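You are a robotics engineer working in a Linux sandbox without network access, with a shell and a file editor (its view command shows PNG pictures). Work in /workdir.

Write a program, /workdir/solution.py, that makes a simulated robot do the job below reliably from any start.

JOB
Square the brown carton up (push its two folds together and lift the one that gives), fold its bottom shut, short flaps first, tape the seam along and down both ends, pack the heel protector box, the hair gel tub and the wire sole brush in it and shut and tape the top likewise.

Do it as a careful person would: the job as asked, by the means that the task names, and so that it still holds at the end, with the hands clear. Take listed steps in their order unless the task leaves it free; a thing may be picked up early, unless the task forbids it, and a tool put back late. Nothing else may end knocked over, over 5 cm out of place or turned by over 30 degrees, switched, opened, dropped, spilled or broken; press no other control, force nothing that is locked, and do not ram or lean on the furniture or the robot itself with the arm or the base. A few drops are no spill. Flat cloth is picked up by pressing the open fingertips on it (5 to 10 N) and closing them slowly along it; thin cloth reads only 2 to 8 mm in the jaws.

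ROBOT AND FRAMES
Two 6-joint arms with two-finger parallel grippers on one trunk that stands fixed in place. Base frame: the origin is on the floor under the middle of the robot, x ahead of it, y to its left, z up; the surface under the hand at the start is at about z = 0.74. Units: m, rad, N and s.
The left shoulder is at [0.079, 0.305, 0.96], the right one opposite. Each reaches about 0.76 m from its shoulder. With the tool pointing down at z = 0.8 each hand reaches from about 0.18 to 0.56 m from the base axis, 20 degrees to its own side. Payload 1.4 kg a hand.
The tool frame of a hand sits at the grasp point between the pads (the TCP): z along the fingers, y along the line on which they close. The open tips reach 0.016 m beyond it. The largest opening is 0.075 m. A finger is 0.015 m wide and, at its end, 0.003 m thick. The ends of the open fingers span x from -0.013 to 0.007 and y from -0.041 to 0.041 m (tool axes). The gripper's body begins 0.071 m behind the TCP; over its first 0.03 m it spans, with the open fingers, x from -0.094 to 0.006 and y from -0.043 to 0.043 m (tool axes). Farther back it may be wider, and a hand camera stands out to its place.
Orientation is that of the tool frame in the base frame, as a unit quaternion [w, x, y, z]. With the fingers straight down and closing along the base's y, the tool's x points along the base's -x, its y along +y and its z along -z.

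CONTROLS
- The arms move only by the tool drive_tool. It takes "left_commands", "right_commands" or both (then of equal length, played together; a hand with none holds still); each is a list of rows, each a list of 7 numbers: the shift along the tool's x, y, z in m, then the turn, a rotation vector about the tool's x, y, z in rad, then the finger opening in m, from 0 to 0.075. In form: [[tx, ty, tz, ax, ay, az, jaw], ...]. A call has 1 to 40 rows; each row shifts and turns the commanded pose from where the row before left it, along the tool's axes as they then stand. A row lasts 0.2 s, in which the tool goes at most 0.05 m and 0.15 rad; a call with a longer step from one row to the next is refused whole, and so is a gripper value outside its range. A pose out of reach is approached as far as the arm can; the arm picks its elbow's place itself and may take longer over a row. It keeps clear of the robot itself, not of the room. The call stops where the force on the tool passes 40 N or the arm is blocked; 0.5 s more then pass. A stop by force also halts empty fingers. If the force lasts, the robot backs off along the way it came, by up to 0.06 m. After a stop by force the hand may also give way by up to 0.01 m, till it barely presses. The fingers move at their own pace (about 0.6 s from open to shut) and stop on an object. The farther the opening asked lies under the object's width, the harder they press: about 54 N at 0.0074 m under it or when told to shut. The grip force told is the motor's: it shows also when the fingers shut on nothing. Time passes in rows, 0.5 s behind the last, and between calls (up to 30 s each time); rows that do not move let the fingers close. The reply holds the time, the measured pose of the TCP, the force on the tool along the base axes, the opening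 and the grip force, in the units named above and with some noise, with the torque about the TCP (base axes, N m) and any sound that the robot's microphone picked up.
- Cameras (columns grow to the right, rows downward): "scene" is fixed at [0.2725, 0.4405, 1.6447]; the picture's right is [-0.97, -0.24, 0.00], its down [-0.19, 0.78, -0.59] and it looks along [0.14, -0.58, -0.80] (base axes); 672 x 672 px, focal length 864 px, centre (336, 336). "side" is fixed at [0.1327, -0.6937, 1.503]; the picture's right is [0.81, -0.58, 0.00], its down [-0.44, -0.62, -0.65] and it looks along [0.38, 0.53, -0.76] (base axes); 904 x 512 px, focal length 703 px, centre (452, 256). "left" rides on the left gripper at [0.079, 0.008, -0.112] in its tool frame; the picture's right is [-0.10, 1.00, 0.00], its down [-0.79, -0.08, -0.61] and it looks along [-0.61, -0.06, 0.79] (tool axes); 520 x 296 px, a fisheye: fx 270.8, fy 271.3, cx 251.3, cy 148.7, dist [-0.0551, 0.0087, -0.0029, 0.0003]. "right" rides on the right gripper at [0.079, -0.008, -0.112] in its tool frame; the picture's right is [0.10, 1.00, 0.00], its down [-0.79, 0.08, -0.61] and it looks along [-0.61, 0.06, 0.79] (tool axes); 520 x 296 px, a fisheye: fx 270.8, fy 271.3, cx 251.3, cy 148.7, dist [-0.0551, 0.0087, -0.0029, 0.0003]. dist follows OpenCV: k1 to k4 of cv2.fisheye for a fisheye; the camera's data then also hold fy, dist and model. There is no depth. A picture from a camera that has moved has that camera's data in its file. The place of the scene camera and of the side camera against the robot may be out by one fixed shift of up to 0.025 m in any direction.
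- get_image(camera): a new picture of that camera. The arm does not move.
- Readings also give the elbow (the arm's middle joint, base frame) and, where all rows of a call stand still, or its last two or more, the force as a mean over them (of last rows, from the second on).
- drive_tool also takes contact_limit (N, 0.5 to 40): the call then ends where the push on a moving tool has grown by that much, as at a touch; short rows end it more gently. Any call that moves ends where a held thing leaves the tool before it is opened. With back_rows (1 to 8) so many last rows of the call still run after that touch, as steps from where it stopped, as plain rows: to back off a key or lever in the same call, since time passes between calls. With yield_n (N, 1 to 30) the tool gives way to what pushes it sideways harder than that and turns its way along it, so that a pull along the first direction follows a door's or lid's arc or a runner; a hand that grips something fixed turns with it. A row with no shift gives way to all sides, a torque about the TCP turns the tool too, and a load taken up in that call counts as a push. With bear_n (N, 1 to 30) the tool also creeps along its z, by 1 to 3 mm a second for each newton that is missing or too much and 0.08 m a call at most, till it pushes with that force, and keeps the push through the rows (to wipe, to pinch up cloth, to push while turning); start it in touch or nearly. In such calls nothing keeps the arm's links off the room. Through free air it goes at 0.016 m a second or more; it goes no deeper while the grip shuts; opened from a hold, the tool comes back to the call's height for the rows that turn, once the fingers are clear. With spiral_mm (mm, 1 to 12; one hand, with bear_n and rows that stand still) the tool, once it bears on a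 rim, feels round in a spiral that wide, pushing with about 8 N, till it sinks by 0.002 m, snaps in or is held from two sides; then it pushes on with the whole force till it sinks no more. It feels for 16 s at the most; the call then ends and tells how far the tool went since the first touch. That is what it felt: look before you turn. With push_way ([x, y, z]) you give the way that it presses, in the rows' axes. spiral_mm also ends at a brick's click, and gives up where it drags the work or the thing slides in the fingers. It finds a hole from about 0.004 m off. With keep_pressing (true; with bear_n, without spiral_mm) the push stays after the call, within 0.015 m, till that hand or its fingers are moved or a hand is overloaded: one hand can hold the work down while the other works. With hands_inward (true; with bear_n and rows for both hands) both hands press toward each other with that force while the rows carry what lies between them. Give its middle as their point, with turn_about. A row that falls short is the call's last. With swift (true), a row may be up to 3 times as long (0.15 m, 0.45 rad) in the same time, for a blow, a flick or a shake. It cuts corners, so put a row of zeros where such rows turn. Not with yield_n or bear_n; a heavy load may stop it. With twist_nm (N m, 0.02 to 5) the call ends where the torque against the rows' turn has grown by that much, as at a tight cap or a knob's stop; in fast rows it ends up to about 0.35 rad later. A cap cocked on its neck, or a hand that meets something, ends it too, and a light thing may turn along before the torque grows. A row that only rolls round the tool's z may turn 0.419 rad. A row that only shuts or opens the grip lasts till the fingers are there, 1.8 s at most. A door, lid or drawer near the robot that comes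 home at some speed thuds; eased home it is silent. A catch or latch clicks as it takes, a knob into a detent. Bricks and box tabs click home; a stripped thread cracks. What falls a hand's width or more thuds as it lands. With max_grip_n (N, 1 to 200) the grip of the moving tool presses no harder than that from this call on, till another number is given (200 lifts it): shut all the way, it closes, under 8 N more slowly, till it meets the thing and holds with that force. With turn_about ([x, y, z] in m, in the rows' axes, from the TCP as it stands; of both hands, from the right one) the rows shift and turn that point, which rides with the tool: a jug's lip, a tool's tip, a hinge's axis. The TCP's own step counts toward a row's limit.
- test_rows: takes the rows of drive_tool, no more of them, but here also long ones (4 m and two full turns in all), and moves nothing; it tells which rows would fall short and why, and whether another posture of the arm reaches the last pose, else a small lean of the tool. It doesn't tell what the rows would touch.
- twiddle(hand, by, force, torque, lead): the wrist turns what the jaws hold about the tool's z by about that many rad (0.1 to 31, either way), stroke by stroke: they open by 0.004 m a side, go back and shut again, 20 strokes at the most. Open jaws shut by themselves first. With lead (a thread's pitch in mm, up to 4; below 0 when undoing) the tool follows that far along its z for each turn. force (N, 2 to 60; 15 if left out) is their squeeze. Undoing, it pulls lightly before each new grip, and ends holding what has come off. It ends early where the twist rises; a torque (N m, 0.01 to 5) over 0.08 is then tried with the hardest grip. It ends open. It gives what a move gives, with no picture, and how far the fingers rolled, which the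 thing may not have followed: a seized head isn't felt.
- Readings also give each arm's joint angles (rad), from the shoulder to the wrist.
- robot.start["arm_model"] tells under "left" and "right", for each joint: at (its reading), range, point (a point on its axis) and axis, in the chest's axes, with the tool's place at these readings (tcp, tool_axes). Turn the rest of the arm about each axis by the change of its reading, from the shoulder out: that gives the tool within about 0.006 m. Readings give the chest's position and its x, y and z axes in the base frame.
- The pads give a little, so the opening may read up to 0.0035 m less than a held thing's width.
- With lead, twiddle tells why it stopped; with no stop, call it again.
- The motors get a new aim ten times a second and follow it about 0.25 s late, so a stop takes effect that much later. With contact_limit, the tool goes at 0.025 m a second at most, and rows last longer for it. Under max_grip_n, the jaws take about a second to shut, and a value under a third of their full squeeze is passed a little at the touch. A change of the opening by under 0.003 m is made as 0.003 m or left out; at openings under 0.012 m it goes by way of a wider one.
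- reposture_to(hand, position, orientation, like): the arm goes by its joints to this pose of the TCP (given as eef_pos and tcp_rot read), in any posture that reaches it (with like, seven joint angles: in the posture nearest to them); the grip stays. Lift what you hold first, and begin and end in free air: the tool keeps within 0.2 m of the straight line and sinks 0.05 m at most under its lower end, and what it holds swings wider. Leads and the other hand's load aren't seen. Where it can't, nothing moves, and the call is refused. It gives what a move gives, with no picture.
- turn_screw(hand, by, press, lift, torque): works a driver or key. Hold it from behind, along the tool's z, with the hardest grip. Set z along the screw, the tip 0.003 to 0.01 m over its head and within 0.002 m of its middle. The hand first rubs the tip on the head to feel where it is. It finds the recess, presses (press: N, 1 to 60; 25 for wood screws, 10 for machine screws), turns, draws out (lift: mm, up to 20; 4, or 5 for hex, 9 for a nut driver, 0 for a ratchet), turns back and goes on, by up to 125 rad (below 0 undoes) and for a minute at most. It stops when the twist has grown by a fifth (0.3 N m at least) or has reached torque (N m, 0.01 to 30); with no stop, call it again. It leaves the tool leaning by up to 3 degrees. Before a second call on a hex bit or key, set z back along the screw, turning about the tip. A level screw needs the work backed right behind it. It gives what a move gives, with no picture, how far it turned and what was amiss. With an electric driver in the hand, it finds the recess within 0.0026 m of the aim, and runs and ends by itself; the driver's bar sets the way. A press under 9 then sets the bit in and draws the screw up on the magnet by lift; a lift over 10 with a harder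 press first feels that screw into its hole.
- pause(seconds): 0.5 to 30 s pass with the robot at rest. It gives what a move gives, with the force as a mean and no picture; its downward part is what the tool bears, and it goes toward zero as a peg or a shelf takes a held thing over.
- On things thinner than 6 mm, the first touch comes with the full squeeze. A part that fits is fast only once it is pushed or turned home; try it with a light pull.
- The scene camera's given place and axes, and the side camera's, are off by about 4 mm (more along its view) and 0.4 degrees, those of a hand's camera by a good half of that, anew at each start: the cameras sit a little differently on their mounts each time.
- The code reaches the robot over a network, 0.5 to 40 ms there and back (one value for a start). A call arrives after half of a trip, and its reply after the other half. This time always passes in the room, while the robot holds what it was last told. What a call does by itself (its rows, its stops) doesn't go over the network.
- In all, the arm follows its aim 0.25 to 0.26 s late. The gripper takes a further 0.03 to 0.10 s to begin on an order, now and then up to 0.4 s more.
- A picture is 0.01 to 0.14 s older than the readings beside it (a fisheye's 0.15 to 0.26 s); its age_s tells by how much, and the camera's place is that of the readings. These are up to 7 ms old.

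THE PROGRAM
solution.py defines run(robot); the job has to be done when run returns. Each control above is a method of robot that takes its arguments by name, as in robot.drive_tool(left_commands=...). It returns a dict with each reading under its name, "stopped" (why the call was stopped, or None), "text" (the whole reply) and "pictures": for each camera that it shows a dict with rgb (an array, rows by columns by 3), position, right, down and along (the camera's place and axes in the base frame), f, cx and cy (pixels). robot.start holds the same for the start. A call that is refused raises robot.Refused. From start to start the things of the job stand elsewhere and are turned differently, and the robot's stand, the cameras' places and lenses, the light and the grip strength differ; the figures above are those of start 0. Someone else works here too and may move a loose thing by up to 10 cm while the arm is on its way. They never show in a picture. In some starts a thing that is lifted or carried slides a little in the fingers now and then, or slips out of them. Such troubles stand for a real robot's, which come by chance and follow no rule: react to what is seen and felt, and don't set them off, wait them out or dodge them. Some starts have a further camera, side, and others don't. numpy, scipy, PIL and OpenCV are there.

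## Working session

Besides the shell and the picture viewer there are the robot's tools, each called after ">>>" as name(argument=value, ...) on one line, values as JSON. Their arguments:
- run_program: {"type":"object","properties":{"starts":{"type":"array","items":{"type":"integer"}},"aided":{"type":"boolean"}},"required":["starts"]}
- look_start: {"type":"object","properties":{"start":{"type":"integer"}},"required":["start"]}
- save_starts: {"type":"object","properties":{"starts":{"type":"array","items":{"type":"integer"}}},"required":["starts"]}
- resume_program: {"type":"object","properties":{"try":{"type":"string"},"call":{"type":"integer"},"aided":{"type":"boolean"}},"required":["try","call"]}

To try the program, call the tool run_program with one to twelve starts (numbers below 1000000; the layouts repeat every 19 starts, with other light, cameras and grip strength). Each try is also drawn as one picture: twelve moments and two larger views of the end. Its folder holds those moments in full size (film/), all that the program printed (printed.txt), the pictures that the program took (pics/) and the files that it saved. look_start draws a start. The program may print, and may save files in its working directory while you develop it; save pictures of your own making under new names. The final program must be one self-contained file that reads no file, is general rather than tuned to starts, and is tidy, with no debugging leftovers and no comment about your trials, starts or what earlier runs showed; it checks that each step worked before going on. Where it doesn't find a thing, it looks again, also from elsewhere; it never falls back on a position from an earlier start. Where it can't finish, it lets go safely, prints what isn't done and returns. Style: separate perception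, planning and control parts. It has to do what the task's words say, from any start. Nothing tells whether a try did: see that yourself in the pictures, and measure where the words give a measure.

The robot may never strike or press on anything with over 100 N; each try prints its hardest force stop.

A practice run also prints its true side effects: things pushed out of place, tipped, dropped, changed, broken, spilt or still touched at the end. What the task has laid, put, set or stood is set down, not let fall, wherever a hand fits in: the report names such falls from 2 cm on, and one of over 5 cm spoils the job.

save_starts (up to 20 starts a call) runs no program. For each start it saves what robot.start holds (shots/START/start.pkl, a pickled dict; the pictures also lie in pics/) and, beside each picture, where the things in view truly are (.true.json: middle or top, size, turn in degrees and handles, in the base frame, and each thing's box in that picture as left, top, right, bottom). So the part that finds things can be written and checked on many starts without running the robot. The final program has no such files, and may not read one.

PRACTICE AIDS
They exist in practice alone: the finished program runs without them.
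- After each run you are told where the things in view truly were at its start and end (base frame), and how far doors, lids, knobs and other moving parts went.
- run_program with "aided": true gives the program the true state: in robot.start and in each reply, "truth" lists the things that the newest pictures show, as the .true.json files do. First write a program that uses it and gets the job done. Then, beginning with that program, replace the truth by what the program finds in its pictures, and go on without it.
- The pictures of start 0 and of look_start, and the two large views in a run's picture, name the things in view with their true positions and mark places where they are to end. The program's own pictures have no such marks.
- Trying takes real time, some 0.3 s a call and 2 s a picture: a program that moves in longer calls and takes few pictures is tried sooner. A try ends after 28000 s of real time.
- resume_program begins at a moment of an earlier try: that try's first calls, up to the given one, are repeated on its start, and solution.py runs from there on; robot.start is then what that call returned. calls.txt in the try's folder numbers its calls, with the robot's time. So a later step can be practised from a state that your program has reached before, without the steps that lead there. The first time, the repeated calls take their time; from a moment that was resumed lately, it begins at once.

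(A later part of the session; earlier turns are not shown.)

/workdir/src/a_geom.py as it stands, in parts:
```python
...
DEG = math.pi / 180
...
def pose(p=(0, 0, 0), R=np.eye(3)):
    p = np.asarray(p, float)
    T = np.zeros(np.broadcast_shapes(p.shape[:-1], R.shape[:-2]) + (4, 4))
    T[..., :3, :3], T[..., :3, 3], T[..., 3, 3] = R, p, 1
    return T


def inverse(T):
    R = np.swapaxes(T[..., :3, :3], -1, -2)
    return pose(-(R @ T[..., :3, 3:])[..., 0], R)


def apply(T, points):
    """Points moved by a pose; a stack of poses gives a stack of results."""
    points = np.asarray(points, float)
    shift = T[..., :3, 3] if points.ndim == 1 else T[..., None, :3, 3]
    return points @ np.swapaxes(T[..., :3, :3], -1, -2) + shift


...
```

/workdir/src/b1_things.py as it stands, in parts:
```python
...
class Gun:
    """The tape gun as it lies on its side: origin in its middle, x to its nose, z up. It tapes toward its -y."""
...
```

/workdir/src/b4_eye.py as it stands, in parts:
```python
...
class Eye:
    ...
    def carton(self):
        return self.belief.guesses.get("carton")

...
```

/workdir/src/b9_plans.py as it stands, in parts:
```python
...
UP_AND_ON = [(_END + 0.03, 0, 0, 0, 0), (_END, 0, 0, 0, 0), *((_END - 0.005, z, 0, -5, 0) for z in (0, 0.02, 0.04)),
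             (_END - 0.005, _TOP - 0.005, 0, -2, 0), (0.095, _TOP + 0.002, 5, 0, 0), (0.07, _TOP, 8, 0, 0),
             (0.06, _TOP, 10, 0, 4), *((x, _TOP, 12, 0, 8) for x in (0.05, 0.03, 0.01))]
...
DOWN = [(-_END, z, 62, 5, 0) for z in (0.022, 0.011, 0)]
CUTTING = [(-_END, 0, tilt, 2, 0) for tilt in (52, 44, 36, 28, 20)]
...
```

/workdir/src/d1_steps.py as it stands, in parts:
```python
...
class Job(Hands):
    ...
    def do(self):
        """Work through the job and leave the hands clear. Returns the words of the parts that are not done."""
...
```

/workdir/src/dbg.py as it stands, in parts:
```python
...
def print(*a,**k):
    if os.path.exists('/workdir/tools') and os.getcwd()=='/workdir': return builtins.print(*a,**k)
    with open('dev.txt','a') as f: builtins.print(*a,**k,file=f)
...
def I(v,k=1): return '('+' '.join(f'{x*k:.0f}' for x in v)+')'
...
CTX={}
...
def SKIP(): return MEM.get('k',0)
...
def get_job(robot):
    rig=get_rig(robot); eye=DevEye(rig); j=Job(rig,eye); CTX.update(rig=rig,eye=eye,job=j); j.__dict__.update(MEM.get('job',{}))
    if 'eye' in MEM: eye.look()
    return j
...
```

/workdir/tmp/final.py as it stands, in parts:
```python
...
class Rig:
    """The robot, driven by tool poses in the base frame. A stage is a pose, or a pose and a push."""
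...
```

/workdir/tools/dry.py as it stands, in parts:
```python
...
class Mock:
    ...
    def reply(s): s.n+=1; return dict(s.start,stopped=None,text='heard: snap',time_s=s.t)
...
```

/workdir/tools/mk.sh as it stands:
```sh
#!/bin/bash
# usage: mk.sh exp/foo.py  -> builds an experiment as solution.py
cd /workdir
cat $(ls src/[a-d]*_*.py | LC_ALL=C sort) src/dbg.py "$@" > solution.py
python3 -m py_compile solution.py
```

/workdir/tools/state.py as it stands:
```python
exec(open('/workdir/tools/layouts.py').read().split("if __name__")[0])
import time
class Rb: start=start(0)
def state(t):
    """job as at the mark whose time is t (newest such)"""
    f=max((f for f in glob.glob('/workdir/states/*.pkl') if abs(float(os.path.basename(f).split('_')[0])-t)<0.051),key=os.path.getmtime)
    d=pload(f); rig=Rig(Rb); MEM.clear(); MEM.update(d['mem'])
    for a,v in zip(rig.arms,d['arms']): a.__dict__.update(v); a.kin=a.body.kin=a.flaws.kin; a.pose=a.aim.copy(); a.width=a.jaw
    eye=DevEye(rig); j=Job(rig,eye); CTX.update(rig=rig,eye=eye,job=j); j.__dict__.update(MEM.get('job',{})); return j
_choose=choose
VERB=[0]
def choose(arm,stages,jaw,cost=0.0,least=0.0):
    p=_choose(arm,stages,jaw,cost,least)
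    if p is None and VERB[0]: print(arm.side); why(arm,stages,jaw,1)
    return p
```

```bash
cd /workdir; sed -n 241,500p src/d1_steps.py
```

```text
        rig.move(right, brace[3], speed=0.08)
        self.inspect(self.carton.folded({LEFT: 85 * DEG, RIGHT: 15 * DEG}), left)
        SHOW('creased')

    def take_long_flap(self, side):
        left, rig = self.left, self.rig
        self.park(self.right)
        roll = self.reach("carton", lambda: {left: plan_roll(left, self.carton, side, self.eye.blocks())}, 0.036)[left]
        rig.move(left, roll[1], speed=0.08)
        self.pinch(left)
        rig.move(left, roll[2], spin=0.5)
        return roll

    def roll_long_flap(self, side, roll):
        left, rig = self.left, self.rig
        left.trim = np.zeros(6)
        self.eye.expect(self.carton.folded({side: SPRUNG}))
        rig.move(left, *roll[3:8], roll[7], roll[7], *roll[8:10], speed=0.1, spin=0.5)
        rig.grip(left, 0.016)
        rig.move(left, roll[10], speed=0.08)

    def fold_right_flap(self):
        """Fold the right flap in and keep it down with the near flap."""
        left, right, rig = self.left, self.right, self.rig
        roll = self.take_long_flap(NEAR)
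        self.glance(self.carton.folded({NEAR: 0}))
        tuck = plan_tuck(right, self.carton, self.eye.blocks(), left.claim(), left.claim(roll[3:], 0.016))
        self.approach({right: tuck}, SHUT)
        rig.move(right, tuck[1], speed=0.1)
        self.work_in(right, tuck[1:9], roll[2])
        self.eye.expect(self.carton.folded({RIGHT: 85 * DEG}))
        self.roll_long_flap(NEAR, roll)
        right.trim = np.zeros(6)
        rig.move(right, tuck[-1], speed=0.12)
        self.inspect(self.carton, left)
        SHOW('trapped')

    def fold_long_flap(self, side):
        self.roll_long_flap(side, self.take_long_flap(side))
        self.inspect(self.carton, self.left)
        SHOW('rolled')

    def shut(self):
        """Do what is next at the open end of the standing carton."""
        for name in filter(self.eye.packed, self.stowed):
            self.eye.forget(name)
        if 1 in self.carton.taped and self.tape_is_on():
            self.sealed += 1
            return
        angles = self.carton.flaps[1] / DEG
        if angles[LEFT] < 70 and angles[NEAR] < 20:
            self.crease_left_flap()
        elif angles[RIGHT] < 70:
            self.fold_right_flap()
        elif min(angles[NEAR], angles[FAR]) < 29:
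            self.fold_long_flap(NEAR if angles[NEAR] < 29 else FAR)
        else:
            self.tape()

    # ----- the tape

    def plan_gun(self, grips, goal=None):
        space = around(self.eye.blocks(but=("gun",)), self.carton, claim=self.waiting(self.right))
        frame = self.eye.frame("gun")
        return plan_transfer(self.right, grips, frame, frame if goal is None else goal, space, OPEN)

    def gun_at(self, place):
        return self.eye.knows("gun") and amiss(self.eye.frame("gun"), place) < 0.04

    def move_gun(self, goal):
        if not self.eye.knows("gun") or self.eye.lost("gun"):
            self.find("gun")
        self.put(self.right, self.take(self.right, Gun, lambda: self.plan_gun(Gun.CARRYING, goal))[3:])

    def clamp(self):
        """Hold both long flaps down with the left hand."""
        left, rig = self.left, self.rig
        path = self.reach("carton", lambda: {left: plan_clamp(left, self.carton, self.eye.blocks())}, OPEN)[left]
        for stage, (_, jaw) in zip(path[1:], CLAMPING[1:]):
            rig.creep({left: [stage]}, most=22, jaws={left: [OPEN if 1 in self.carton.taped else jaw]}, near=0.004, tries=2, strain=LIGHT_STRAIN)
        firmly = (path[-1][0], -Z * 4)
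        rig.move(left, firmly, firmly, firmly, path[-1], strain=LIGHT_STRAIN)
        self.glance(self.carton.folded(dict.fromkeys(range(4), 90 * DEG)))
        SHOW('clamp')
        if not self.carton.shut:
            raise Trouble("the long flaps are not held down")

    def draw_gun(self, moments):
        """Lead the roller through some moments, and correct the hold by where the last of them was felt."""
        right, load = self.right, self.bear(self.right)
        right.point = apply(load.hold, Gun.ROLLER)
        for stage in plan_taping(self.carton, load.hold, moments):
            self.rig.creep({right: [stage]}, most=10, tries=2, speed=0.05)
        if right.push.any():
            way = unit(right.push)
            short = way * (way @ (apply(right.aim, right.point) - apply(right.pose, right.point)))
            DBG('felt', I(short, 1000))
            load.hold = inverse(right.pose) @ shifted(right.pose @ load.hold, short)

    def cut_tape(self):
        """Tip the gun till its blade is heard to cut."""
        right, load = self.right, self.bear(self.right)
        right.point = apply(load.hold, Gun.ROLLER)
        for stage in plan_taping(self.carton, load.hold, CUTTING):
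            if self.rig.sound != "snap":
                self.rig.creep({right: [stage]}, tries=1, speed=0.05)
        if self.rig.sound != "snap":
            raise Trouble("the tape is not cut")

    def tape(self):
        """Run the gun up one end, along the seam and down the other end. The left hand holds the carton at both ends."""
        left, right, rig = self.left, self.right, self.rig
        if not self.eye.knows("gun") or self.eye.lost("gun") or not self.plan_gun(Gun.TAPING):
            return self.move_gun(GUN_PLACE)
        if not can_tape(right, self.carton, inverse(Gun.TAPING[0])) or not plan_clamp(left, self.carton, self.eye.blocks()):
            raise OutOfReach("the carton cannot be taped where it stands")
        self.take(right, Gun, lambda: self.plan_gun(Gun.TAPING))
        self.clamp()
        self.approach({right: plan_taping(self.carton, self.bear(right).hold, UP_AND_ON)}, None)
        self.bear(right, look=True)
        self.draw_gun(UP_AND_ON)
        left.trim, u = np.zeros(6), self.carton.frame[:3, 0]
        rig.move(left, shifted(left.pose, Z * 0.03 - u * 0.03), shifted(left.pose, Z * 0.06 - u * 0.1), speed=0.1)
        self.park(left)
        self.draw_gun(ALONG)
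        self.glance(self.carton.with_tape())
        self.draw_gun(OVER)
        claim = right.claim(plan_taping(self.carton, self.loads[right].hold, OVER[-1:] + DOWN + CUTTING[:-1]), Gun.girth)
        steady = self.approach({left: plan_steady(left, self.carton, self.eye.blocks(), claim)}, SHUT)[left]
        rig.creep({left: steady[1:]}, tries=2)
        self.draw_gun(DOWN)
        self.cut_tape()
        right.trim = left.trim = np.zeros(6)
        rig.move(right, shifted(right.aim, -u * 0.03), speed=0.06)
        rig.move(left, steady[0], speed=0.1)
        self.park(left)
        self.put(right)
        SHOW('taped')

    def tape_is_on(self):
        """Whether the tape is seen to lie along the seam and down both ends."""
        self.inspect(self.carton, self.right)
        tints = [self.eye.tint(frame) for frame in self.carton.way_of_tape()]
        if any(tint < TAPE_TINT for tint in tints[:3] if tint is not None):
            DBG('tints', tints)
            self.inspect(self.carton.without_tape(), self.left)
            return False
        for leg, arm in zip((-2, -1), self.rig.arms):
            frame = self.carton.way_of_tape()[leg]
            if (tints[leg] or 0) < TAPE_TINT:
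                self.view(arm, frame[:3, 3], wall=frame[:3, 2])
                tints[leg] = self.eye.tint(self.carton.way_of_tape()[leg])
        DBG('tints', [t and round(float(t), 2) for t in tints])
        return all(tint >= TAPE_TINT for tint in tints if tint is not None)

    # ----- the goods

    def packed(self, good):
        return self.eye.packed(good.name) and (good.name in self.stowed or self.eye.seen(good.name))

    def plan_fetch(self, good):
        space = around(self.eye.blocks(but=(good.name, "board")), self.carton, claim=self.waiting(self.right), floors=[self.eye.board])
        return plan_fetch(self.right, good, self.eye.frame(good.name), space)

    def relay(self, good):
        """Put a good down where the right hand can take it."""
        eye = self.eye
        path = self.take(self.left, good, lambda: plan_relay(self.left, self.right, good, eye.frame(good.name), eye.board,
                                                             eye.blocks(but=(good.name, "board")), self.carton))
        self.put(self.left, path[3:])
        DBG('relayed', good.name, I(eye.frame(good.name)[:3, 3], 1000))

    def stow(self, good):
        """Lower the good in the right hand to its slot in the carton, till it is borne."""
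        right, rig = self.right, self.rig
        stow = self.reach("carton", lambda: {right: plan_stow(right, self.carton, good)}, None)[right]
        self.bear(right, look=True)
        rig.creep({right: stow[1:4]}, most=6, tries=2, near=0.003)
        for stage in stow[4:]:
            rig.move(right, stage, speed=0.05)
            if right.lag[2] < -0.007 or "leant" in rig.reply["text"]:
                rig.move(right, shifted(right.aim, -Z * min(0, right.lag[2] + 0.002)))
                break
        DBG('release', I(apply(inverse(self.carton.frame), apply(right.pose, TIP)), 1000), I(right.lag, 1000))
        self.release(right, right.width + 0.014)
        self.stowed.add(good.name)
        rig.move(right, *stow[3::-1], speed=0.08)
        right.trim = np.zeros(6)

    def pack(self, good):
        if not self.eye.knows(good.name) or self.eye.lost(good.name):
            return self.find(good.name)
        if not plan_stow(self.right, self.carton, good):
            raise OutOfReach("the hand does not get into the carton")
        if not self.plan_fetch(good):
            return self.relay(good)
        self.take(self.right, good, lambda: self.plan_fetch(good))
        self.stow(good)
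        self.inspect(self.carton, self.right)
        GOOD(good)

    # ----- the whole

    def tasks(self):
        """Each part of the job: its words, the test of whether it is done, the step that brings it on, and how often at most."""
        yield "finding the things", lambda: self.gun_home is not None, self.survey, 2
        yield "laying the tape gun ready", partial(self.gun_at, GUN_PLACE), partial(self.move_gun, GUN_PLACE), 4
        yield "squaring the carton up", lambda: abs(self.carton.skew) < 25 * DEG, self.square_up, 12
        yield "shutting and taping the bottom", lambda: self.sealed == 1, partial(self.in_place, self.shut), 16
        yield "turning the carton over", lambda: -1 in self.carton.taped and self.carton.frame[2, 2] > 0.7, self.turn_over, 12
        for good in GOODS:
            yield "packing the " + good.name, partial(self.packed, good), partial(self.in_place, partial(self.pack, good)), 8
        yield "shutting and taping the top", lambda: self.sealed == 2, partial(self.in_place, self.shut), 16
        yield "putting the tape gun back", lambda: self.gun_at(self.gun_home), lambda: self.move_gun(self.gun_home), 3

    def do(self):
        """Work through the job and leave the hands clear. Returns the words of the parts that are not done."""
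        left_over = list(self.tasks())
        del left_over[:SKIP()]
        while left_over and self.achieve(*left_over[0][1:]):
            print("Done:", left_over.pop(0)[0])
            PASSED()
        try:
            self.let_go()
        except Trouble as trouble:
            print("The hands could not be parked:", trouble)
        return [task[0] for task in left_over]
```

```bash
cd /workdir; cat tools/tapelog.py; ls runs | tail -14; X0=60 X=130 python3 tools/tapelog.py 097_start21 2>&1 | head -60
```

```text
"""roller, tilt and sounds during the taping: tapelog.py RUN [from to]"""
exec(open('/workdir/tools/replay.py').read().split("if __name__")[0])
run=sys.argv[1]; L=load_log('runs/'+run); SS=sights(run); t0,t1=(map(float,sys.argv[2:4]) if len(sys.argv)>2 else (0,1e9))
for d in SS:
    if d['held']=='gun' and t0<d['t']<t1:
        eye=redo(d); hold=inverse(d['tools']['right'])@eye.frame('gun'); c=eye.carton; print('hold',I((hold@Gun.TAPING[0])[:3,3],1000),I(rotvec((hold@Gun.TAPING[0])[:3,:3])/DEG)); out=[]
        for l in L:
            if d['t']<l['t']<d['t']+110:
                g=inverse(c.frame)@l['right']['pose']@hold; a=inverse(c.frame)@l['right']['aim']@hold; p=apply(g,Gun.ROLLER); txt=l['right']['text']
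                if float(os.environ.get('X0',-1))<p[0]<float(os.environ.get('X',-0.07)) and np.linalg.norm(p)<0.15:
                    tilt=lambda g: math.atan2(g[0,0],-g[2,0])/DEG
                    s=f"{I(p,1000)}{tilt(g):.0f}/{tilt(a):.0f}"+('SNAP' if 'snap' in txt else '')+'r'*txt.count('rip\n')*0+('~' if 'heard' in txt and 'rip' in txt.split('heard')[1].split(chr(10))[0] else '')
                    if not out or out[-1]!=s: out.append(s)
        print(' '.join(out))
092_start0
092_start2
092_start7
093_start0
093_start2
093_start7
094_start0
094_start7
095_start7
096_start7
097_start0
097_start20
097_start21
097_start23
hold (-1 -2 -1) (-0 0 -1)
```

```bash
cd /workdir; grep -n "^def \|^class \|^    def " src/dbg.py | head -60; grep -n "Thing(\|KINDS\|\.parts\|PARTS" src/dbg.py tools/*.py | cut -c1-190; cat tools/dry.py | head -70 | cut -c1-200
```

```text
9:def print(*a,**k):
13:class _P(pickle.Pickler):
14:    def persistent_id(s,o): return o.__name__ if isinstance(o,type) and globals().get(o.__name__) is o and o.__module__==__name__ else None
15:    def reducer_override(s,o):
18:class _U(pickle.Unpickler):
19:    def persistent_load(s,n): return globals()[n]
20:def pdump(o,f):
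22:def pload(f):
24:def _key(r):
26:def mark(rig,tag=''):
31:class Counter:
32:    def __init__(s,r): s._r=r; s.n=0; s.start=r.start; s.Refused=r.Refused; s.truths={}
33:    def __getattr__(s,k):
41:def get_rig(robot):
55:def tip_pose(p,R):
57:def flat_frame(th):
60:def things(reply):
65:def tr(rig, names=None):
79:def I(v,k=1): return '('+' '.join(f'{x*k:.0f}' for x in v)+')'
80:def st(rig, tag, arms=None, names=None):
88:def snap(rig, tag, *cams):
99:def _logged(self,*a,**k):
111:def load_log(d):
118:def true_carton(th,nan=False):
137:def box_str(th):
140:def true_blocks(th, carton=True, skip=()):
147:def see(rig,cams=('scene','side')):
155:def why(arm,stages,jaw,k=3):
165:def named_like(c,R):
168:def true_sheet(th):
170:def cs(c): return f"c{I(c.frame[:3,3],1000)} yaw{yaw_of(c.frame)/DEG:.0f} z{I(c.frame[:3,2],100)} sk{c.skew/DEG:.0f} +{I(c.flaps[1]/DEG)} -{I(c.flaps[-1]/DEG)}"
173:def true_frame(th,name):
176:def carton_error(c,th):
181:def errors(eye,th,every=False):
196:class DevEye(Eye):
198:    def __init__(s,rig):
201:    def save(s): MEM['eye']={k:v for k,v in s.__dict__.items() if k not in ('rig','fit')}
202:    def digest(s,views,sought=(),held=None):
216:def DBG(*a): print(*a)
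217:def MARK():
220:def SKIP(): return MEM.get('k',0)
221:def PASSED():
224:def WHERE(e):
229:def SHOW(tag):
234:def get_job(robot):
238:def ROLLER():
241:def GOOD(g):
245:def DBG2(*a):
"""dry run of the steps with ideal outcomes and random flaws: python3 tools/dry.py 0 4 ... (start = layout + 19*seed)"""
exec(open('/workdir/tools/state.py').read())
import sys,traceback
GUNS={1:(0.40,-0.48,-8),2:(0.55,-0.449,14),4:(0.459,-0.564,-11),7:(0.41,-0.55,0),8:(0.5,-0.5,-20),9:(0.48,-0.53,8),10:(0.55,-0.65,3),11:(0.55,-0.6,-10),12:(0.57,-0.595,7),13:(0.55,-0.54,0),14:(0.4,-0.
class Mock:
    Refused=KeyError; n=0; t=0.0
    def __init__(s,i): s.start=start(i)
    def reply(s): s.n+=1; return dict(s.start,stopped=None,text='heard: snap',time_s=s.t)
    def drive_tool(s,**k):
        for h in ('left_commands','right_commands'):
            if h in k:
                r=np.array(k[h]); assert 1<=len(r)<=40 and np.linalg.norm(r[:,:3],axis=1).max()<=0.05 and np.linalg.norm(r[:,3:6],axis=1).max()<=0.15,(h,np.linalg.norm(r[:,:3],axis=1).max(),np.linalg.
        s.t+=0.5+0.2*len(r); return s.reply()
    def pause(s,**k): return s.reply()
    def reposture_to(s,**k): return s.reply()
NEAREST={}
def ideal(self,*a,**k):
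    for arm,p in a[0].items():
        m=min(arm.flaws.nominal.margin(arm.loaded(*(x if isinstance(x,tuple) else (x,NO_FORCE)))) for x in p)
        if m<0.01: print('!!MARGIN',arm.side,round(m,3),traceback.extract_stack()[-3].name,end=' ')
        if CTX['eye'].clutter:
            d=Obstacles(CTX['eye'].clutter).distances(arm.body.balls(arm.kin.joints(np.array([x[0] if isinstance(x,tuple) else x for x in p])),arm.held())).min()
            if d<NEAREST.get('d',9): NEAREST.update(d=round(d,3),at=[f.name for f in traceback.extract_stack()[-5:-2]])
    r=_follow(self,*a,**k)
    for x in self.arms: x.pose=x.aim.copy(); x.q=x.kin.joints(x.aim); x.width=max(x.jaw,CTX.get('girth',0.0036))
    return r
Rig.follow=ideal
Rig.note=lambda self,r: setattr(self,'reply',r) or setattr(self,'sound','snap') or r
class Ideal(Eye):
    def __init__(s,rig,i):
        Eye.__init__(s,rig); s.th=th=truth(i%19)
        if 'red tape gun' not in th: x,y,a=GUNS[i%19]; th['red tape gun']=dict(centre=vec(x,y,0.769),yaw=a,size=[.3,.13,.058])
        s.expect(true_sheet(th) if 'brown carton' in th else Carton.lying(0.37,-0.06,-108*DEG,88*DEG))
        for n in NAMES:
            if NAMES[n] in th: Eye.set_down(s,n,true_frame(th,n))
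        s.clutter=true_blocks(th,False,NAMES.values())
        rng=np.random.default_rng(i)
        for a in rig.arms:
            if i>=19: a.calibrate(a.flaws.nudged(Flaws.SPREAD*rng.normal(0,0.9,19)))
    def look(s,*a,**k): pass
    def seen(s,*a): return True
    def tint(s,f): return 0.7
    def lost(s,*a): return False
    def set_down(s,name,goal): Eye.set_down(s,name,goal); print('' if name=='gun' or s.packed(name) else '[relay '+name[:4]+']',end='')
    def see_held(s,name,arm,hold): return hold
def SHOW(*a): pass
_take=Hands.take
def take(s,arm,kind,plan):
    CTX['girth']=kind.girth; p=_take(s,arm,kind,plan); CTX.pop('girth'); return p
Hands.take=take
def bear(s,arm,look=False):
    l=s.loads[arm]; arm.carry(placed(l.hold,l.kind.balls),l.kind.weight,apply(l.hold,l.kind.heavy_at)); return l
Hands.bear=bear
_print=print
def print(*a,**k):
    if a[0]!='Done:': _print(*a,**k)
REC=MARK=GOOD=ROLLER=DBG=SHOW
if __name__=='__main__':
  for i in map(int,sys.argv[1:]):
    r=Mock(i%19); rig=Rig(r); eye=Ideal(rig,i); MEM.clear(); j=Job(rig,eye); CTX.update(rig=rig,eye=eye,job=j,woes=0,most=3); t0=time.time(); NEAREST.clear()
    print(i,*[I((a.flaws.numbers[3:6])/DEG) for a in rig.arms],end=' ')
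    try: print(j.do(),r.n,'calls',round(r.t),'s; cpu',round(time.time()-t0),NEAREST if NEAREST.get('d',1)<0.02 else '')
    except Trouble as e: print('TROUBLE',e,[f.name for f in traceback.extract_tb(e.__traceback__)][2:])
    except SystemExit: print('GIVEN UP')
    except KeyError as e: print('missing',e)
```

```bash
cd /workdir; for r in 097_start21 097_start20 097_start23 097_start0 096_start7; do echo $r; X0=0.03 X=0.13 python3 tools/tapelog.py $r 2>&1 | cut -c1-900; done; sed -n 170,246p src/dbg.py | cut -c1-210
```

```text
097_start21
hold (-1 -2 -1) (-0 0 -1)
(116 -2 -1)0/0 (110 -2 1)1/0~ (108 -2 14)-0/0~ (107 -1 19)-0/0 (105 -2 37)-0/0~ (95 2 63)-1/0 (83 3 64)-1/0 (97 3 71)9/5 (95 1 65)6/5 (73 1 67)9/8 (69 1 64)8/8 (56 -5 56)9/10SNAP~ (57 -2 56)10/10 (50 -3 54)12/12 (35 -1 54)13/12~ (32 1 54)13/12
097_start20
hold (0 -1 1) (-1 -0 -0)
(117 0 0)0/0 (112 -0 4)0/0~ (112 -1 13)0/0~ (111 -1 18)-0/0 (111 -1 40)-0/0~ (83 -4 59)-4/0 (94 6 77)8/5 (95 1 66)6/5 (73 2 65)8/8 (58 -6 57)9/10 (59 -2 57)10/10 (52 -4 55)12/12~ (36 1 55)13/12~ (32 -0 56)12/12~
hold (1 -0 -2) (-1 -0 -0)
(118 0 2)0/-0 (111 1 3)-0/-0~ (111 0 18)0/-0~ (111 1 38)0/-0 (85 -4 59)-4/-0 (90 2 70)7/5 (93 0 68)6/5 (71 -1 62)8/8 (61 -3 58)10/10~ (52 -4 57)12/12 (34 -1 57)13/12~
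097_start23
hold (2 -1 -2) (0 -0 -1)
(118 1 -1)0/0 (113 1 2)1/0~ (113 -1 16)1/0~ (111 -2 37)-0/0~ (85 -4 60)-4/0 (91 7 75)7/5 (96 2 68)7/5 (71 1 66)8/8 (58 -6 59)9/10~ (58 -1 59)10/10 (52 -3 57)12/12 (34 -0 57)13/12~
hold (2 -2 -1) (0 -0 0)
(116 1 -0)0/0 (107 0 3)-0/0~ (108 -1 15)0/0~ (107 -1 38)0/0~ (95 1 60)-1/0 (93 0 70)6/5 (67 -1 63)8/8 (59 -5 59)10/10~ (51 -5 57)12/12 (50 -3 57)12/12 (36 2 57)13/12~ (31 0 58)13/12
097_start0
hold (0 -1 -4) (-0 -1 -0)
(116 -0 1)1/0 (111 1 2)1/0~ (110 0 15)0/0~ (108 -1 39)0/0~ (102 -2 60)-1/0 (91 1 68)6/5 (69 0 67)9/8 (59 -3 61)10/10 (52 -3 59)13/12~ (34 -0 59)13/12~
096_start7
hold (-5 -0 -0) (-0 -0 -1)
(118 -0 -1)1/0 (113 0 3)1/0~ (113 -2 16)1/0~ (112 -1 37)0/0~ (87 -0 61)-4/0~ (90 5 74)7/5 (93 -0 67)6/5 (73 2 67)8/8 (59 -3 60)10/10 (52 -5 59)13/12~ (51 -5 59)13/12 (35 3 59)13/12~ (33 2 59)13/12
hold (-1 -0 -1) (-1 0 -0)
(116 0 1)1/1 (108 1 2)1/1~ (106 -1 13)0/1~ (105 -1 19)0/1 (105 -1 40)1/1~ (99 -2 59)-0/1 (87 3 70)6/6 (92 -1 68)6/6 (69 2 66)8/9 (62 -2 61)11/11~ (50 -4 59)13/13 (33 -2 59)13/13~
def cs(c): return f"c{I(c.frame[:3,3],1000)} yaw{yaw_of(c.frame)/DEG:.0f} z{I(c.frame[:3,2],100)} sk{c.skew/DEG:.0f} +{I(c.flaps[1]/DEG)} -{I(c.flaps[-1]/DEG)}"

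NAMES={'gun':'red tape gun','board':'goods board',**{g.name:g.name for g in GOODS}}
def true_frame(th,name):
    t=th.get(NAMES[name])
    return t and pose(t['centre']-Z*t['size'][2]/2*(name!='gun'),rot(Z*t['yaw']*DEG))
def carton_error(c,th):
    t=true_carton(th,True)
    if t is None: return None,None
    t=named_like(t,c.frame[:3,:3])
    return t,np.concatenate([(c.frame[:3,3]-t.frame[:3,3])*1000,[gap(c.frame,t.frame)[1]/DEG,(c.skew-t.skew)/DEG],np.nan_to_num(c.flaps[1]-t.flaps[1])/DEG])
def errors(eye,th,every=False):
    s=''
    for n in (TUB.name,'board'):
        if eye.knows(n) and true_frame(th,n) is not None and eye.fit.support(n)[0]>0.4: CTX['gauge']=(eye.frame(n)-true_frame(th,n))[:3,3]*(1,1,0)
    g=CTX.get('gauge',np.zeros(3))
    for n,t in eye.belief.things().items():
        t=t.moved(shifted(t.frame,-g))
        sup=eye.fit.support(n); tag=f"[{sup[0]:.2f} {sup[1]}]"
        if n=='carton':
            T,e=carton_error(t,th)
            if T is not None and (every or np.abs(e[:3]).max()>3.5 or e[3]>2 or abs(e[4])>3 or np.abs(e[5:]).max()>7): s+=f" C{I(e[:3])}{e[3]:.0f} sk{e[4]:.0f} {I(e[5:])}"+tag
        elif true_frame(th,n) is not None:
            T=true_frame(th,n); d=t.frame[:3,3]-T[:3,3]; a=wrap(2*(yaw_of(t.frame)-yaw_of(T)))/2/DEG if 'tub' not in n else 0
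            if every or (np.abs(d).max()>(0.009 if n=='gun' else 0.005) or abs(a)>4) and sup[1]: s+=f" {n.split()[-1]}{I(d,1000)}{a:.0f}"+tag
    return s.replace('-0','0')
class DevEye(Eye):
    """the real eye, with records and a comparison with the truth"""
    def __init__(s,rig):
        if 'eye' in MEM: s.rig=rig; s.fit=None; s.__dict__.update(MEM['eye'])
        else: Eye.__init__(s,rig)
    def save(s): MEM['eye']={k:v for k,v in s.__dict__.items() if k not in ('rig','fit')}
    def digest(s,views,sought=(),held=None):
        th={}
        for v in views: th.update(s.rig.robot.truths.get(v.name,{}))
        import inspect
        rec=dict(t=s.rig.reply['time_s'],step=[x.function for x in inspect.stack(0)[2:6]],prior=s.belief,last_seen=s.last_seen,sought=list(sought),held=held,truth=th,views=[],tools={a.side:a.pose for a in s.rig
        for v in views:
            w=copy.copy(v); w.rgb=cv2.imencode('.png',v.rgb.astype(np.uint8))[1]; w.free=cv2.imencode('.png',v.free)[1]; rec['views'].append(w)
        with open('sights.pkl','ab') as f: _P(f).dump(rec)
        Eye.digest(s,views,sought,held); s.th=th
        e=errors(s,th)
        if e: print(f"  EYE@{rec['t']:.0f}"+e)
        if th: s.rig.reply=dict(s.rig.reply,truth=list(th.values()))

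CTX={}
def DBG(*a): print(*a)
def MARK():
    j=CTX['job']; MEM['job']={k:v for k,v in j.__dict__.items() if k in ('gun_home','squeezes','stowed','places','sealed')}
    if not j.loads and MEM.get('at')!=(CTX['rig'].robot.n,MEM.get('k')): CTX['eye'].save(); MEM['at']=(CTX['rig'].robot.n+1,MEM.get('k')); mark(CTX['rig'])
def SKIP(): return MEM.get('k',0)
def PASSED():
    MEM['k']=SKIP()+1
    if SKIP()>=CTX.get('upto',99): raise SystemExit
def WHERE(e):
    import traceback
    print('   @t%s'%CTX['rig'].reply['time_s'],'>'.join(f.name for f in traceback.extract_tb(e.__traceback__) if f.name not in ('achieve','<lambda>','in_place')),'' if not isinstance(e,OutOfReach) else e)
    MEM['woes']=MEM.get('woes',0)+1; CTX['woes']=CTX.get('woes',0)+1
    if CTX['woes']>CTX.get('most',99): raise SystemExit
def SHOW(tag):
    rig=CTX['rig']; th=things(rig.reply)
    c=true_carton(th); old=CTX['eye'].carton
    if c is not None and old is not None: c=named_like(c,CTX.get('R',old.frame[:3,:3])); CTX['R']=c.frame[:3,:3]
    print(f'[{tag}]',cs(c).replace('z(0 0 100)','').replace('-0 ','0 ').replace('-0)','0)').replace('z(0 0 100)','').split(' -(')[0] if c else '?')
def get_job(robot):
    rig=get_rig(robot); eye=DevEye(rig); j=Job(rig,eye); CTX.update(rig=rig,eye=eye,job=j); j.__dict__.update(MEM.get('job',{}))
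    if 'eye' in MEM: eye.look()
    return j
def ROLLER():
    R=CTX['rig'].right; c=CTX['eye'].carton
    print(I((apply(R.pose,R.point)-apply(R.aim,R.point))@c.frame[:3,:3],1000)+I(R.force@c.frame[:3,:3]),end=' ')
def GOOD(g):
    t=CTX['eye'].th.get(g.name); c=CTX['eye'].carton
    print('   good',(I(apply(inverse(c.frame),t['centre'])+Z*(0.0446-g.size[2]/2),1000),round(wrap(t['yaw']*DEG-yaw_of(c.frame))/DEG),t.get('tilt')) if t else '?')
V2=[0]
def DBG2(*a):
    if V2[0]: print('   ',*a)
```

```bash
cd /workdir; grep -v "EYE@" runs/097_start21/dev.txt | cut -c1-150 | sed -n 1,60p | tr '\n' '|' | cut -c1-3000; sed -n 24,54p src/dbg.py | cut -c1-200
```

```text
<t34.0 c32> Done: finding the things|took gun 0.0218|<t54.2 c56> Done: laying the tape gun ready|slide to c(425 -259 747) yaw-99 z(-99 16 0) sk87 +(0 -0 -1 -1) -(0 -0 -1 -0)|[slid] c(428 -254 746) yaw-97 z(-99 13 -1) sk88 +(0 1 0 0)|<t83.8 c80> [squared] c(433 -199 809) yaw-97 z(-99 12 0) sk6 +(0 1 0 0)|<t124.1 c119> Done: squaring the carton up|place (440 -210 -56)|carry right c(440 -210 854) yaw-56 z(0 0 100) sk6 +(-1 -1 1 4) -(-1 -3 1 1) (0.16, 0.0097, 0.0141)|[carried] c(441 -212 854) yaw-55 z(0 0 -100) sk-7 +(0 1 0 0)|<t151.8 c141> [both] c(442 -214 855) yaw-55 z(1 -1 -100) sk-6 +(0 1 0 0)|[sheared] c(440 -208 857) yaw-55 z(2 -2 -100) sk7 +(0 0 0 0)|[square] c(438 -206 854) yaw-55 z(0 0 -100) sk0 +(0 0 0 0)|[turned] c(437 -206 854) yaw-56 z(0 0 -100) sk0 +(0 0 0 0)|[braced] c(437 -206 854) yaw-56 z(0 0 -100) sk0 +(0 0 0 0)|[pinched 0.0256] c(438 -206 855) yaw-54 z(0 -1 -100) sk0 +(0 0 0 0)|[creased] c(432 -208 854) yaw-52 z(0 0 -100) sk-3 +(0 0 0 0)|[trapped] c(427 -205 854) yaw-52 z(0 0 -100) sk0 +(0 1 0 0)|  <row 1 (left hand): the arm was blocked>[jam] c(424 -216 856) yaw-53 z(3 2 -100) sk-3 +(0 0 0 0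)|  <row 1 (left hand): the arm was blocked>[jam] c(426 -210 854) yaw-52 z(0 0 -100) sk-1 +(0 0 0 0)|  <row 4 (left hand): the arm was blocked>  <row 6 (left hand): the arm was blocked>[jam] c(426 -210 854) yaw-52 z(0 0 -100) sk-1 +(0 0 0 0)|[trapped] c(425 -208 854) yaw-53 z(0 0 -100) sk-2 +(0 0 0 0)|<t308.4 c282> [rolled] c(425 -211 854) yaw-53 z(0 0 -100) sk0 +(0 1 0 0)|took gun 0.0218|[clamp] c(425 -211 854) yaw-52 z(0 0 -100) sk0 +(0 1 0 0)|held ('(-1 4 -1)', '(0 0 0)')|  <snap, rip>felt (-0 -0 9)|felt (0 0 -4)|felt (-5 7 -0)|[taped] c(426 -210 852) yaw-52 z(-1 -4 -100) sk0 +(0 0 0 0)|<t459.6 c400> tints [0.71, 0.49, 0.33, 0.94, 0.74]|<t471.7 c413> Done: shutting and taping the bottom|clasp c(420 -220 809) yaw-100 z(98 -17 -0) sk0 +(90 90 90 90) -(0 1 -2 -1) (0.16, 0.0112, 0.0112) (0.18, 0.0148, 0.0161)|[tipped] c(420 -221 808) yaw-102 z(-98 20 0) sk0 +(0 0 0 0)|<t504.9 c443> place (470 -220 -55)|carry right c(470 -220 792) yaw-55 z(0 0 100) sk-0 +(-1 0 2 4) -(90 90 90 90) (0.14, 0.0087, 0.0105)|[carried] c(471 -218 790) yaw-55 z(0 0 -100) sk0 +(90 90 90 90)|<t534.6 c466> Done: turning the carton over|took heel protector box 0.0491|relayed heel protector box (329 83 741)|A step did not work: the heel protector box is not found|   @t613.0 pack>find |[again] c(471 -218 790) yaw-55 z(0 0 -100) sk0 +(90 90 90 90)|<t623.9 c562> A step did not work: the heel protector box is not found|   @t670.2 pack>find |[again] c(471 -218 790) yaw-55 z(0 0 -100) sk0 +(90 90 90 90)|<t681.9 c629> A step did not work: the heel protector box is not found|   @t729.0 pack>find |[again] c(471 -218 790) yaw-55 z(0 0 -100) sk0 +(90 90 90 90)|<t740.7 c696> A step did not work: the heel protector box is not found|   @t786.5 pack>find |[again] c(471 -218 790) yaw-55 z(0 0 -100) sk0 +(90 90 90 90)|<t798.0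 c763> A step did not work: the heel protector box is not found|  
def _key(r):
    return '/workdir/states/'+'_'.join(str(v) for v in [r['time_s'],*r['left_eef_pos'],*r['right_eef_pos']])+'.pkl'
def mark(rig,tag=''):
    """remember the bookkeeping so that a try can be resumed here"""
    rig.rest(); MEM['n']=rig.robot.n
    pdump(dict(arms=[{k:v for k,v in a.__dict__.items() if k not in ('kin','body','pose','force','moment','width','q','reading','stance')} for a in rig.arms],mem=MEM),_key(rig.reply))
    print(f"<{tag}t{rig.reply['time_s']} c{rig.robot.n}>",end=' ')
class Counter:
    def __init__(s,r): s._r=r; s.n=0; s.start=r.start; s.Refused=r.Refused; s.truths={}
    def __getattr__(s,k):
        f=getattr(s._r,k)
        def g(**kw):
            s.n+=1
            r=f(**kw)
            if k=='get_image': s.truths[kw['camera']]=things(r)
            return r
        return g
def get_rig(robot):
    robot=Counter(robot)
    rig=Rig(robot, robot.start.get('arm_model') or pickle.load(open('/workdir/shots/0/start.pkl','rb'))['arm_model'])
    r=robot.start; now=np.array([r['time_s'],*r['left_eef_pos'],*r['right_eef_pos']])
    cand=sorted((np.linalg.norm((np.array(f[:-4].split('_'),float)-now)*([0.002]+[1]*6)),-os.path.getmtime('/workdir/states/'+f),f) for f in os.listdir('/workdir/states'))
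    if r['time_s']>0: print('resume at',now,'nearest',cand[0][0])
    if r['time_s']>0 and cand[0][0]<0.03:
        d=pload('/workdir/states/'+cand[0][2])
        if 'arms' in d:
            for a,v in zip(rig.arms,d['arms']): a.__dict__.update(v); a.kin=a.body.kin=a.flaws.kin; a.read(r)
        else:
            for a,t,j in zip(rig.arms,d['told'],d['jaw']): a.told=t; a.aim=t; a.jaw=j
        MEM.update(d['mem']); robot.n=MEM.get('n',0)
    return rig
```

```bash
cd /workdir; cat > exp/tp.py <<'EOF'
_f0=Rig.follow
def _fl(self,*a,**k):
    r=_f0(self,*a,**k)
    j=CTX['job']
    if CTX.get('tl') and j.right in j.loads:
        g=inverse(j.carton.frame)@j.right.pose@j.loads[j.right].hold; h=re.findall(r"heard:(.*)$", self.reply["text"], re.M)
        builtins.print(I(apply(g,Gun.ROLLER),1000)+'%.0f'%(math.atan2(g[0,0],-g[2,0])/DEG)+(str(h) if h else ''),end=' ')
    return r
Rig.follow=_fl
_dg=Job.draw_gun
def dg(s,m):
    CTX['tl']=1; _dg(s,m); CTX['tl']=0; builtins.print()
    if CTX.get('stop'): raise SystemExit
Job.draw_gun=dg
def run(robot):
    CTX.update(most=0,upto=4)
    j=get_job(robot)
    VAR()
    try: builtins.print('LEFT',j.do()[:1])
    except SystemExit: builtins.print('stopped at task',SKIP())
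EOF
cat > exp/tpB.py <<'EOF'
def VAR():
    CTX['stop']=1
    UP_AND_ON[5:]=[(_END - 0.005, _TOP - 0.005, 0, -2, 0),(0.075, _TOP+0.002, 8, 0, 0),(0.05, _TOP+0.002, 8, 0, 0),(0.03, _TOP+0.002, 10, 0, 0),(0.025, _TOP, 10, 0, 4),(0.015, _TOP, 12, 0, 8),(0.0, _TOP, 12, 0, 8)]
EOF
tools/mk.sh exp/tp.py exp/tpB.py
```

```text
(no output)
```

>>> resume_program(try="097_start21", call=282, aided=true)

```text
start 21: the program ran to its end; ended at 400 s after 81 calls; force stops 0; side effects: carton back bottom is still touched; carton front bottom is still touched; tape gun is still touched; picture: runs/098_start21/film.png
truly, at the start (base frame, m): brown carton middle [0.501, -0.06, 0.742], turned -72.0 degrees; heel protector box middle [0.501, 0.189, 0.764], turned -93.0 degrees; brown carton inside top [0.461, -0.074, 0.808], turned -72.0 degrees; hair gel tub middle [0.582, 0.246, 0.766], turned -96.0 degrees; wire sole brush middle [0.656, 0.198, 0.761], turned -99.0 degrees; brown carton left bottom flap middle [0.417, -0.051, 0.748], turned to 0.0 degrees (shut 90.0, open 0.0); brown carton front bottom flap middle [0.424, -0.086, 0.742], turned to 0.0 degrees (shut 90.0, open 0.0); brown carton back bottom flap middle [0.464, -0.209, 0.75], turned to 0.0 degrees (shut 90.0, open 0.0); brown carton left wall middle [0.491, -0.027, 0.748], turned to 2.0 degrees (shut 90.0, open 0.0); brown carton right bottom flap middle [0.479, -0.241, 0.744], turned to -0.0 degrees (shut 90.0, open 0.0); brown carton back wall middle [0.542, -0.184, 0.75], turned to 178.0 degrees (shut 90.0, open 0.0); brown carton left top flap middle [0.564, -0.003, 0.748], turned to 0.0 degrees (shut 90.0, open 0.0); brown carton right wall middle [0.553, -0.218, 0.744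], turned to 2.0 degrees (shut 90.0, open 0.0); brown carton front top flap middle [0.579, -0.035, 0.742], turned to 0.0 degrees (shut 90.0, open 0.0); brown carton back top flap middle [0.619, -0.159, 0.75], turned to 0.0 degrees (shut 90.0, open 0.0); brown carton right top flap middle [0.626, -0.193, 0.744], turned to -0.0 degrees (shut 90.0, open 0.0)
truly, at the end (base frame, m): brown carton middle [0.374, -0.25, 0.854], turned -52.0 degrees; heel protector box middle [0.501, 0.189, 0.764], turned -93.0 degrees; brown carton inside top [0.426, -0.209, 0.896], turned -52.0 degrees; hair gel tub middle [0.582, 0.246, 0.766], turned -96.0 degrees; wire sole brush middle [0.656, 0.198, 0.761], turned -99.0 degrees; brown carton left bottom flap middle [0.384, -0.155, 0.898], turned to 89.9 degrees (shut 90.0, open 0.0); red tape gun middle [0.44, -0.227, 1.065], turned -48.0 degrees; brown carton front bottom flap middle [0.4, -0.23, 0.902], turned to 90.2 degrees (shut 90.0, open 0.0); brown carton left wall middle [0.364, -0.128, 0.854], turned to 89.9 degrees (shut 90.0, open 0.0); brown carton back bottom flap middle [0.453, -0.188, 0.902], turned to 90.2 degrees (shut 90.0, open 0.0); brown carton back wall middle [0.479, -0.168, 0.854], turned to 90.1 degrees (shut 90.0, open 0.0); brown carton right bottom flap middle [0.469, -0.263, 0.898], turned to 89.9 degrees (shut 90.0, open 0.0); brown carton left top flap middle [0.364, -0.128, 0.776], turned to 0.0 degrees (shut 90.0, open 0.0); brown carton front top flap middle [0.374, -0.25, 0.773], turned to 0.6 degrees (shut 90.0, open 0.0); brown carton back top flap middle [0.479, -0.168, 0.773], turned to 0.7 degrees (shut 90.0, open 0.0); brown carton right wall middle [0.489, -0.289, 0.854], turned to 89.9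 degrees (shut 90.0, open 0.0)
truly, parts that move: brown carton left bottom flap turns from 90 (shut) to 0 (open) degrees: 0 at the start, -23.5 to 159.4 on the way, 89.9 at the end; brown carton front bottom flap turns from 90 (shut) to 0 (open) degrees: 0 at the start, -0.6 to 90.2 on the way, 90.2 at the end; brown carton back bottom flap turns from 90 (shut) to 0 (open) degrees: 0 at the start, -11.3 to 90.4 on the way, 90.2 at the end; brown carton left wall turns from 90 (shut) to 0 (open) degrees: 2 at the start, 2 to 135 on the way, 89.9 at the end; brown carton right bottom flap turns from 90 (shut) to 0 (open) degrees: -0 at the start, -2.9 to 102.6 on the way, 89.9 at the end; brown carton back wall turns from 90 (shut) to 0 (open) degrees: 178 at the start, 45 to 178 on the way, 90.1 at the end; brown carton left top flap turns from 90 (shut) to 0 (open) degrees: 0 at the start, 0 to 0 on the way, 0 at the end; brown carton right wall turns from 90 (shut) to 0 (open) degrees: 2 at the start, 2 to 135 on the way, 89.9 at the end
(143 2 1)0 (116 -1 -2)1 (111 -2 1)1[' rip'] (109 -2 16)0[' rip'] (106 -3 36)-1[' rip'] (95 3 63)-1 (81 0 63)-2 (78 4 71)11 (71 1 65)9 (55 2 70)9 (50 -0 66)8 (27 -1 65)10 (23 -5 57)10 (23 -3 56)10 (14 -4 54)12[' snap, rip'] (2 0 54)13 
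stopped at task 3
```

```bash
cd /workdir; cat > exp/tpA.py <<'EOF'
def VAR():
    UP_AND_ON[:]=[(_END + 0.03, 0, 0, 0, 0), (_END, 0, 0, 0, 0), *((_END - 0.005, z, 0, -5, 0) for z in (0, 0.016, 0.032, 0.044)),
             (_END - 0.005, _TOP - 0.005, 0, -2, 0), (0.082, _TOP + 0.001, 7, 0, 0), (0.076, _TOP, 9, 0, 6),
             *((x, _TOP, 12, 0, 8) for x in (0.065, 0.04, 0.01))]
    DOWN[:]=[(-_END, z, 62, 5, 0) for z in (0.022, 0.011, 0.004,-0.004,-0.012,-0.02)]
    CUTTING[:]=[(-_END, -0.02, tilt, 2, 0) for tilt in (52, 44, 36, 28, 20)]
EOF
tools/mk.sh exp/tp.py exp/tpA.py
```

```text
(no output)
```

>>> resume_program(try="097_start21", call=282, aided=true)

```text
start 21: the program ran to its end; ended at 445 s after 113 calls; force stops 0; side effects: carton back bottom is still touched; tape gun is still touched; picture: runs/099_start21/film.png
truly, at the start (base frame, m): brown carton middle [0.501, -0.06, 0.742], turned -72.0 degrees; heel protector box middle [0.501, 0.189, 0.764], turned -93.0 degrees; brown carton inside top [0.461, -0.074, 0.808], turned -72.0 degrees; hair gel tub middle [0.582, 0.246, 0.766], turned -96.0 degrees; wire sole brush middle [0.656, 0.198, 0.761], turned -99.0 degrees; brown carton left bottom flap middle [0.417, -0.051, 0.748], turned to 0.0 degrees (shut 90.0, open 0.0); brown carton front bottom flap middle [0.424, -0.086, 0.742], turned to 0.0 degrees (shut 90.0, open 0.0); brown carton back bottom flap middle [0.464, -0.209, 0.75], turned to 0.0 degrees (shut 90.0, open 0.0); brown carton left wall middle [0.491, -0.027, 0.748], turned to 2.0 degrees (shut 90.0, open 0.0); brown carton right bottom flap middle [0.479, -0.241, 0.744], turned to -0.0 degrees (shut 90.0, open 0.0); brown carton back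 wall middle [0.542, -0.184, 0.75], turned to 178.0 degrees (shut 90.0, open 0.0); brown carton left top flap middle [0.564, -0.003, 0.748], turned to 0.0 degrees (shut 90.0, open 0.0); brown carton right wall middle [0.553, -0.218, 0.744], turned to 2.0 degrees (shut 90.0, open 0.0); brown carton front top flap middle [0.579, -0.035, 0.742], turned to 0.0 degrees (shut 90.0, open 0.0); brown carton back top flap middle [0.619, -0.159, 0.75], turned to 0.0 degrees (shut 90.0, open 0.0); brown carton right top flap middle [0.626, -0.193, 0.744], turned to -0.0 degrees (shut 90.0, open 0.0)
truly, at the end (base frame, m): brown carton middle [0.376, -0.253, 0.854], turned -51.0 degrees; heel protector box middle [0.501, 0.189, 0.764], turned -93.0 degrees; brown carton inside top [0.428, -0.211, 0.896], turned -51.0 degrees; hair gel tub middle [0.582, 0.246, 0.766], turned -96.0 degrees; wire sole brush middle [0.656, 0.198, 0.761], turned -99.0 degrees; brown carton left bottom flap middle [0.385, -0.158, 0.898], turned to 90.0 degrees (shut 90.0, open 0.0); brown carton back bottom flap middle [0.455, -0.19, 0.902], turned to 90.4 degrees (shut 90.0, open 0.0); red tape gun middle [0.348, -0.099, 0.994], turned -39.0 degrees; brown carton back wall middle [0.48, -0.17, 0.854], turned to 90.2 degrees (shut 90.0, open 0.0); brown carton front bottom flap middle [0.402, -0.232, 0.902], turned to 90.3 degrees (shut 90.0, open 0.0); brown carton left wall middle [0.365, -0.132, 0.854], turned to 89.8 degrees (shut 90.0, open 0.0); brown carton right bottom flap middle [0.471, -0.265, 0.898], turned to 90.0 degrees (shut 90.0, open 0.0); brown carton back top flap middle [0.48, -0.17, 0.773], turned to 0.5 degrees (shut 90.0, open 0.0); brown carton left top flap middle [0.365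, -0.132, 0.776], turned to 0.0 degrees (shut 90.0, open 0.0); brown carton right wall middle [0.492, -0.291, 0.854], turned to 89.8 degrees (shut 90.0, open 0.0); brown carton front top flap middle [0.377, -0.253, 0.773], turned to 0.8 degrees (shut 90.0, open 0.0)
truly, parts that move: brown carton left bottom flap turns from 90 (shut) to 0 (open) degrees: 0 at the start, 0 to 90.1 on the way, 90 at the end; brown carton front bottom flap turns from 90 (shut) to 0 (open) degrees: 0 at the start, 0 to 90.4 on the way, 90.3 at the end; brown carton back bottom flap turns from 90 (shut) to 0 (open) degrees: 0 at the start, -0.8 to 90.4 on the way, 90.4 at the end; brown carton left wall turns from 90 (shut) to 0 (open) degrees: 2 at the start, 2 to 90.1 on the way, 89.8 at the end; brown carton right bottom flap turns from 90 (shut) to 0 (open) degrees: -0 at the start, -0 to 90 on the way, 90 at the end; brown carton back wall turns from 90 (shut) to 0 (open) degrees: 178 at the start, 89.9 to 178 on the way, 90.2 at the end; brown carton left top flap turns from 90 (shut) to 0 (open) degrees: 0 at the start, 0 to 0 on the way, 0 at the end; brown carton right wall turns from 90 (shut) to 0 (open) degrees: 2 at the start, 2 to 90.1 on the way, 89.8 at the end
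(146 2 -2)0 (115 0 -1)1 (109 0 0)0[' rip'] (108 -3 11)-0[' rip'] (108 -2 15)0 (106 -0 30)-0 (105 -0 43)-0[' rip'] (93 2 63)-1 (78 1 67)9 (71 -7 56)8[' rip'] (72 -3 56)9 (67 -1 55)13 (44 -0 55)13[' rip'] (9 -1 54)13[' rip'] 
(-16 7 63)22[' rip'] (-19 5 63)22 (-43 0 63)33[' rip'] (-62 -0 65)44[' rip'] (-82 2 66)55[' rip'] 
(-102 1 62)57[' rip'] (-101 1 62)57 (-110 -3 60)62 (-116 -1 57)60 (-125 2 41)62 (-124 -0 22)62 
(-110 -6 22)63[' rip'] (-110 -2 22)63 (-110 -0 15)63 (-110 -0 3)62[' rip'] (-109 1 -5)62 (-110 0 -13)62 (-110 0 -21)62 
stopped at task 3
```

```bash
cd /workdir; grep -v "EYE@" runs/099_start21/dev.txt | cut -c1-250 | tail; for r in 097_start20 097_start23 097_start0 096_start7; do echo $r; X0=-0.14 X=-0.09 python3 tools/tapelog.py $r 2>&1 | grep -v hold | sed 's/.*(-1[12][0-9] -\?[0-9]* [34][0-9])/../' | cut -c1-400; done
```

```text
resume at [308.4      0.3373  -0.0794   1.0333   0.2651  -0.5747   0.9962] nearest 0.0002449489742782965
[rolled] c(424 -212 854) yaw-53  sk0 +(85 37 85 31)
<t334.7 c306> took gun 0.0218
[clamp] c(426 -211 854) yaw-52  sk0 +(90 90 90 90)
held ('(0 5 -0)', '(0 -0 -0)')
felt (-0 -0 9)
felt (0 0 -3)
felt (-4 5 0)
A step did not work: the tape is not cut
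   @t444.7 shut>tape>cut_tape 
097_start20
..62/62 (-116 -2 20)62/62 (-108 -5 20)62/62~ (-109 0 7)62/62~ (-109 0 -4)62/62 (-110 -1 -10)52/52 (-110 -2 -9)44/44 (-112 -2 -7)36/36SNAP
..62/62 (-118 3 20)62/62 (-117 2 21)62/62 (-117 2 20)62/62 (-102 -8 22)63/62~ (-102 -3 18)62/62 (-102 -1 10)62/62~ (-102 -1 -2)62/62SNAP~ (-103 6 -9)50/52 (-103 -0 -7)44/44 (-106 2 -8)36/36SNAP (-138 -3 -17)35/36 (-138 -2 -17)35/36
097_start23
..61/62 (-120 -1 20)62/62 (-120 -1 19)62/62 (-107 -7 21)63/62~ (-107 -1 18)63/62 (-107 0 10)62/62~ (-106 -0 -2)62/62 (-106 4 -8)51/52 (-105 -3 -9)45/44 (-108 1 -7)36/36SNAP
..61/62 (-122 2 18)62/62 (-112 -5 19)63/62~ (-112 1 7)62/62~ (-112 -1 -4)62/62SNAP~ (-113 -1 -7)52/52 (-112 -2 -7)45/44 (-115 -1 -7)36/36SNAP
097_start0
..62/62 (-120 -2 19)62/62 (-112 -4 20)63/62~ (-112 0 10)63/62~ (-113 0 -2)62/62 (-113 1 -9)52/52 (-112 -1 -8)45/44 (-114 -1 -7)36/36SNAP
096_start7
..62/62 (-118 1 20)62/62 (-117 0 20)62/62 (-109 -3 20)63/62~ (-109 -0 8)62/62~ (-109 -0 -3)62/62 (-110 1 -7)52/52 (-109 -1 -9)45/44 (-111 -2 -7)36/36SNAP
..63/63 (-121 2 20)62/63 (-121 2 19)62/63 (-115 0 19)62/63~ (-115 1 6)63/63~ (-115 1 -7)63/63SNAP~ (-115 -2 -5)53/53 (-115 0 -5)45/45 (-118 1 -5)36/37SNAP
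```

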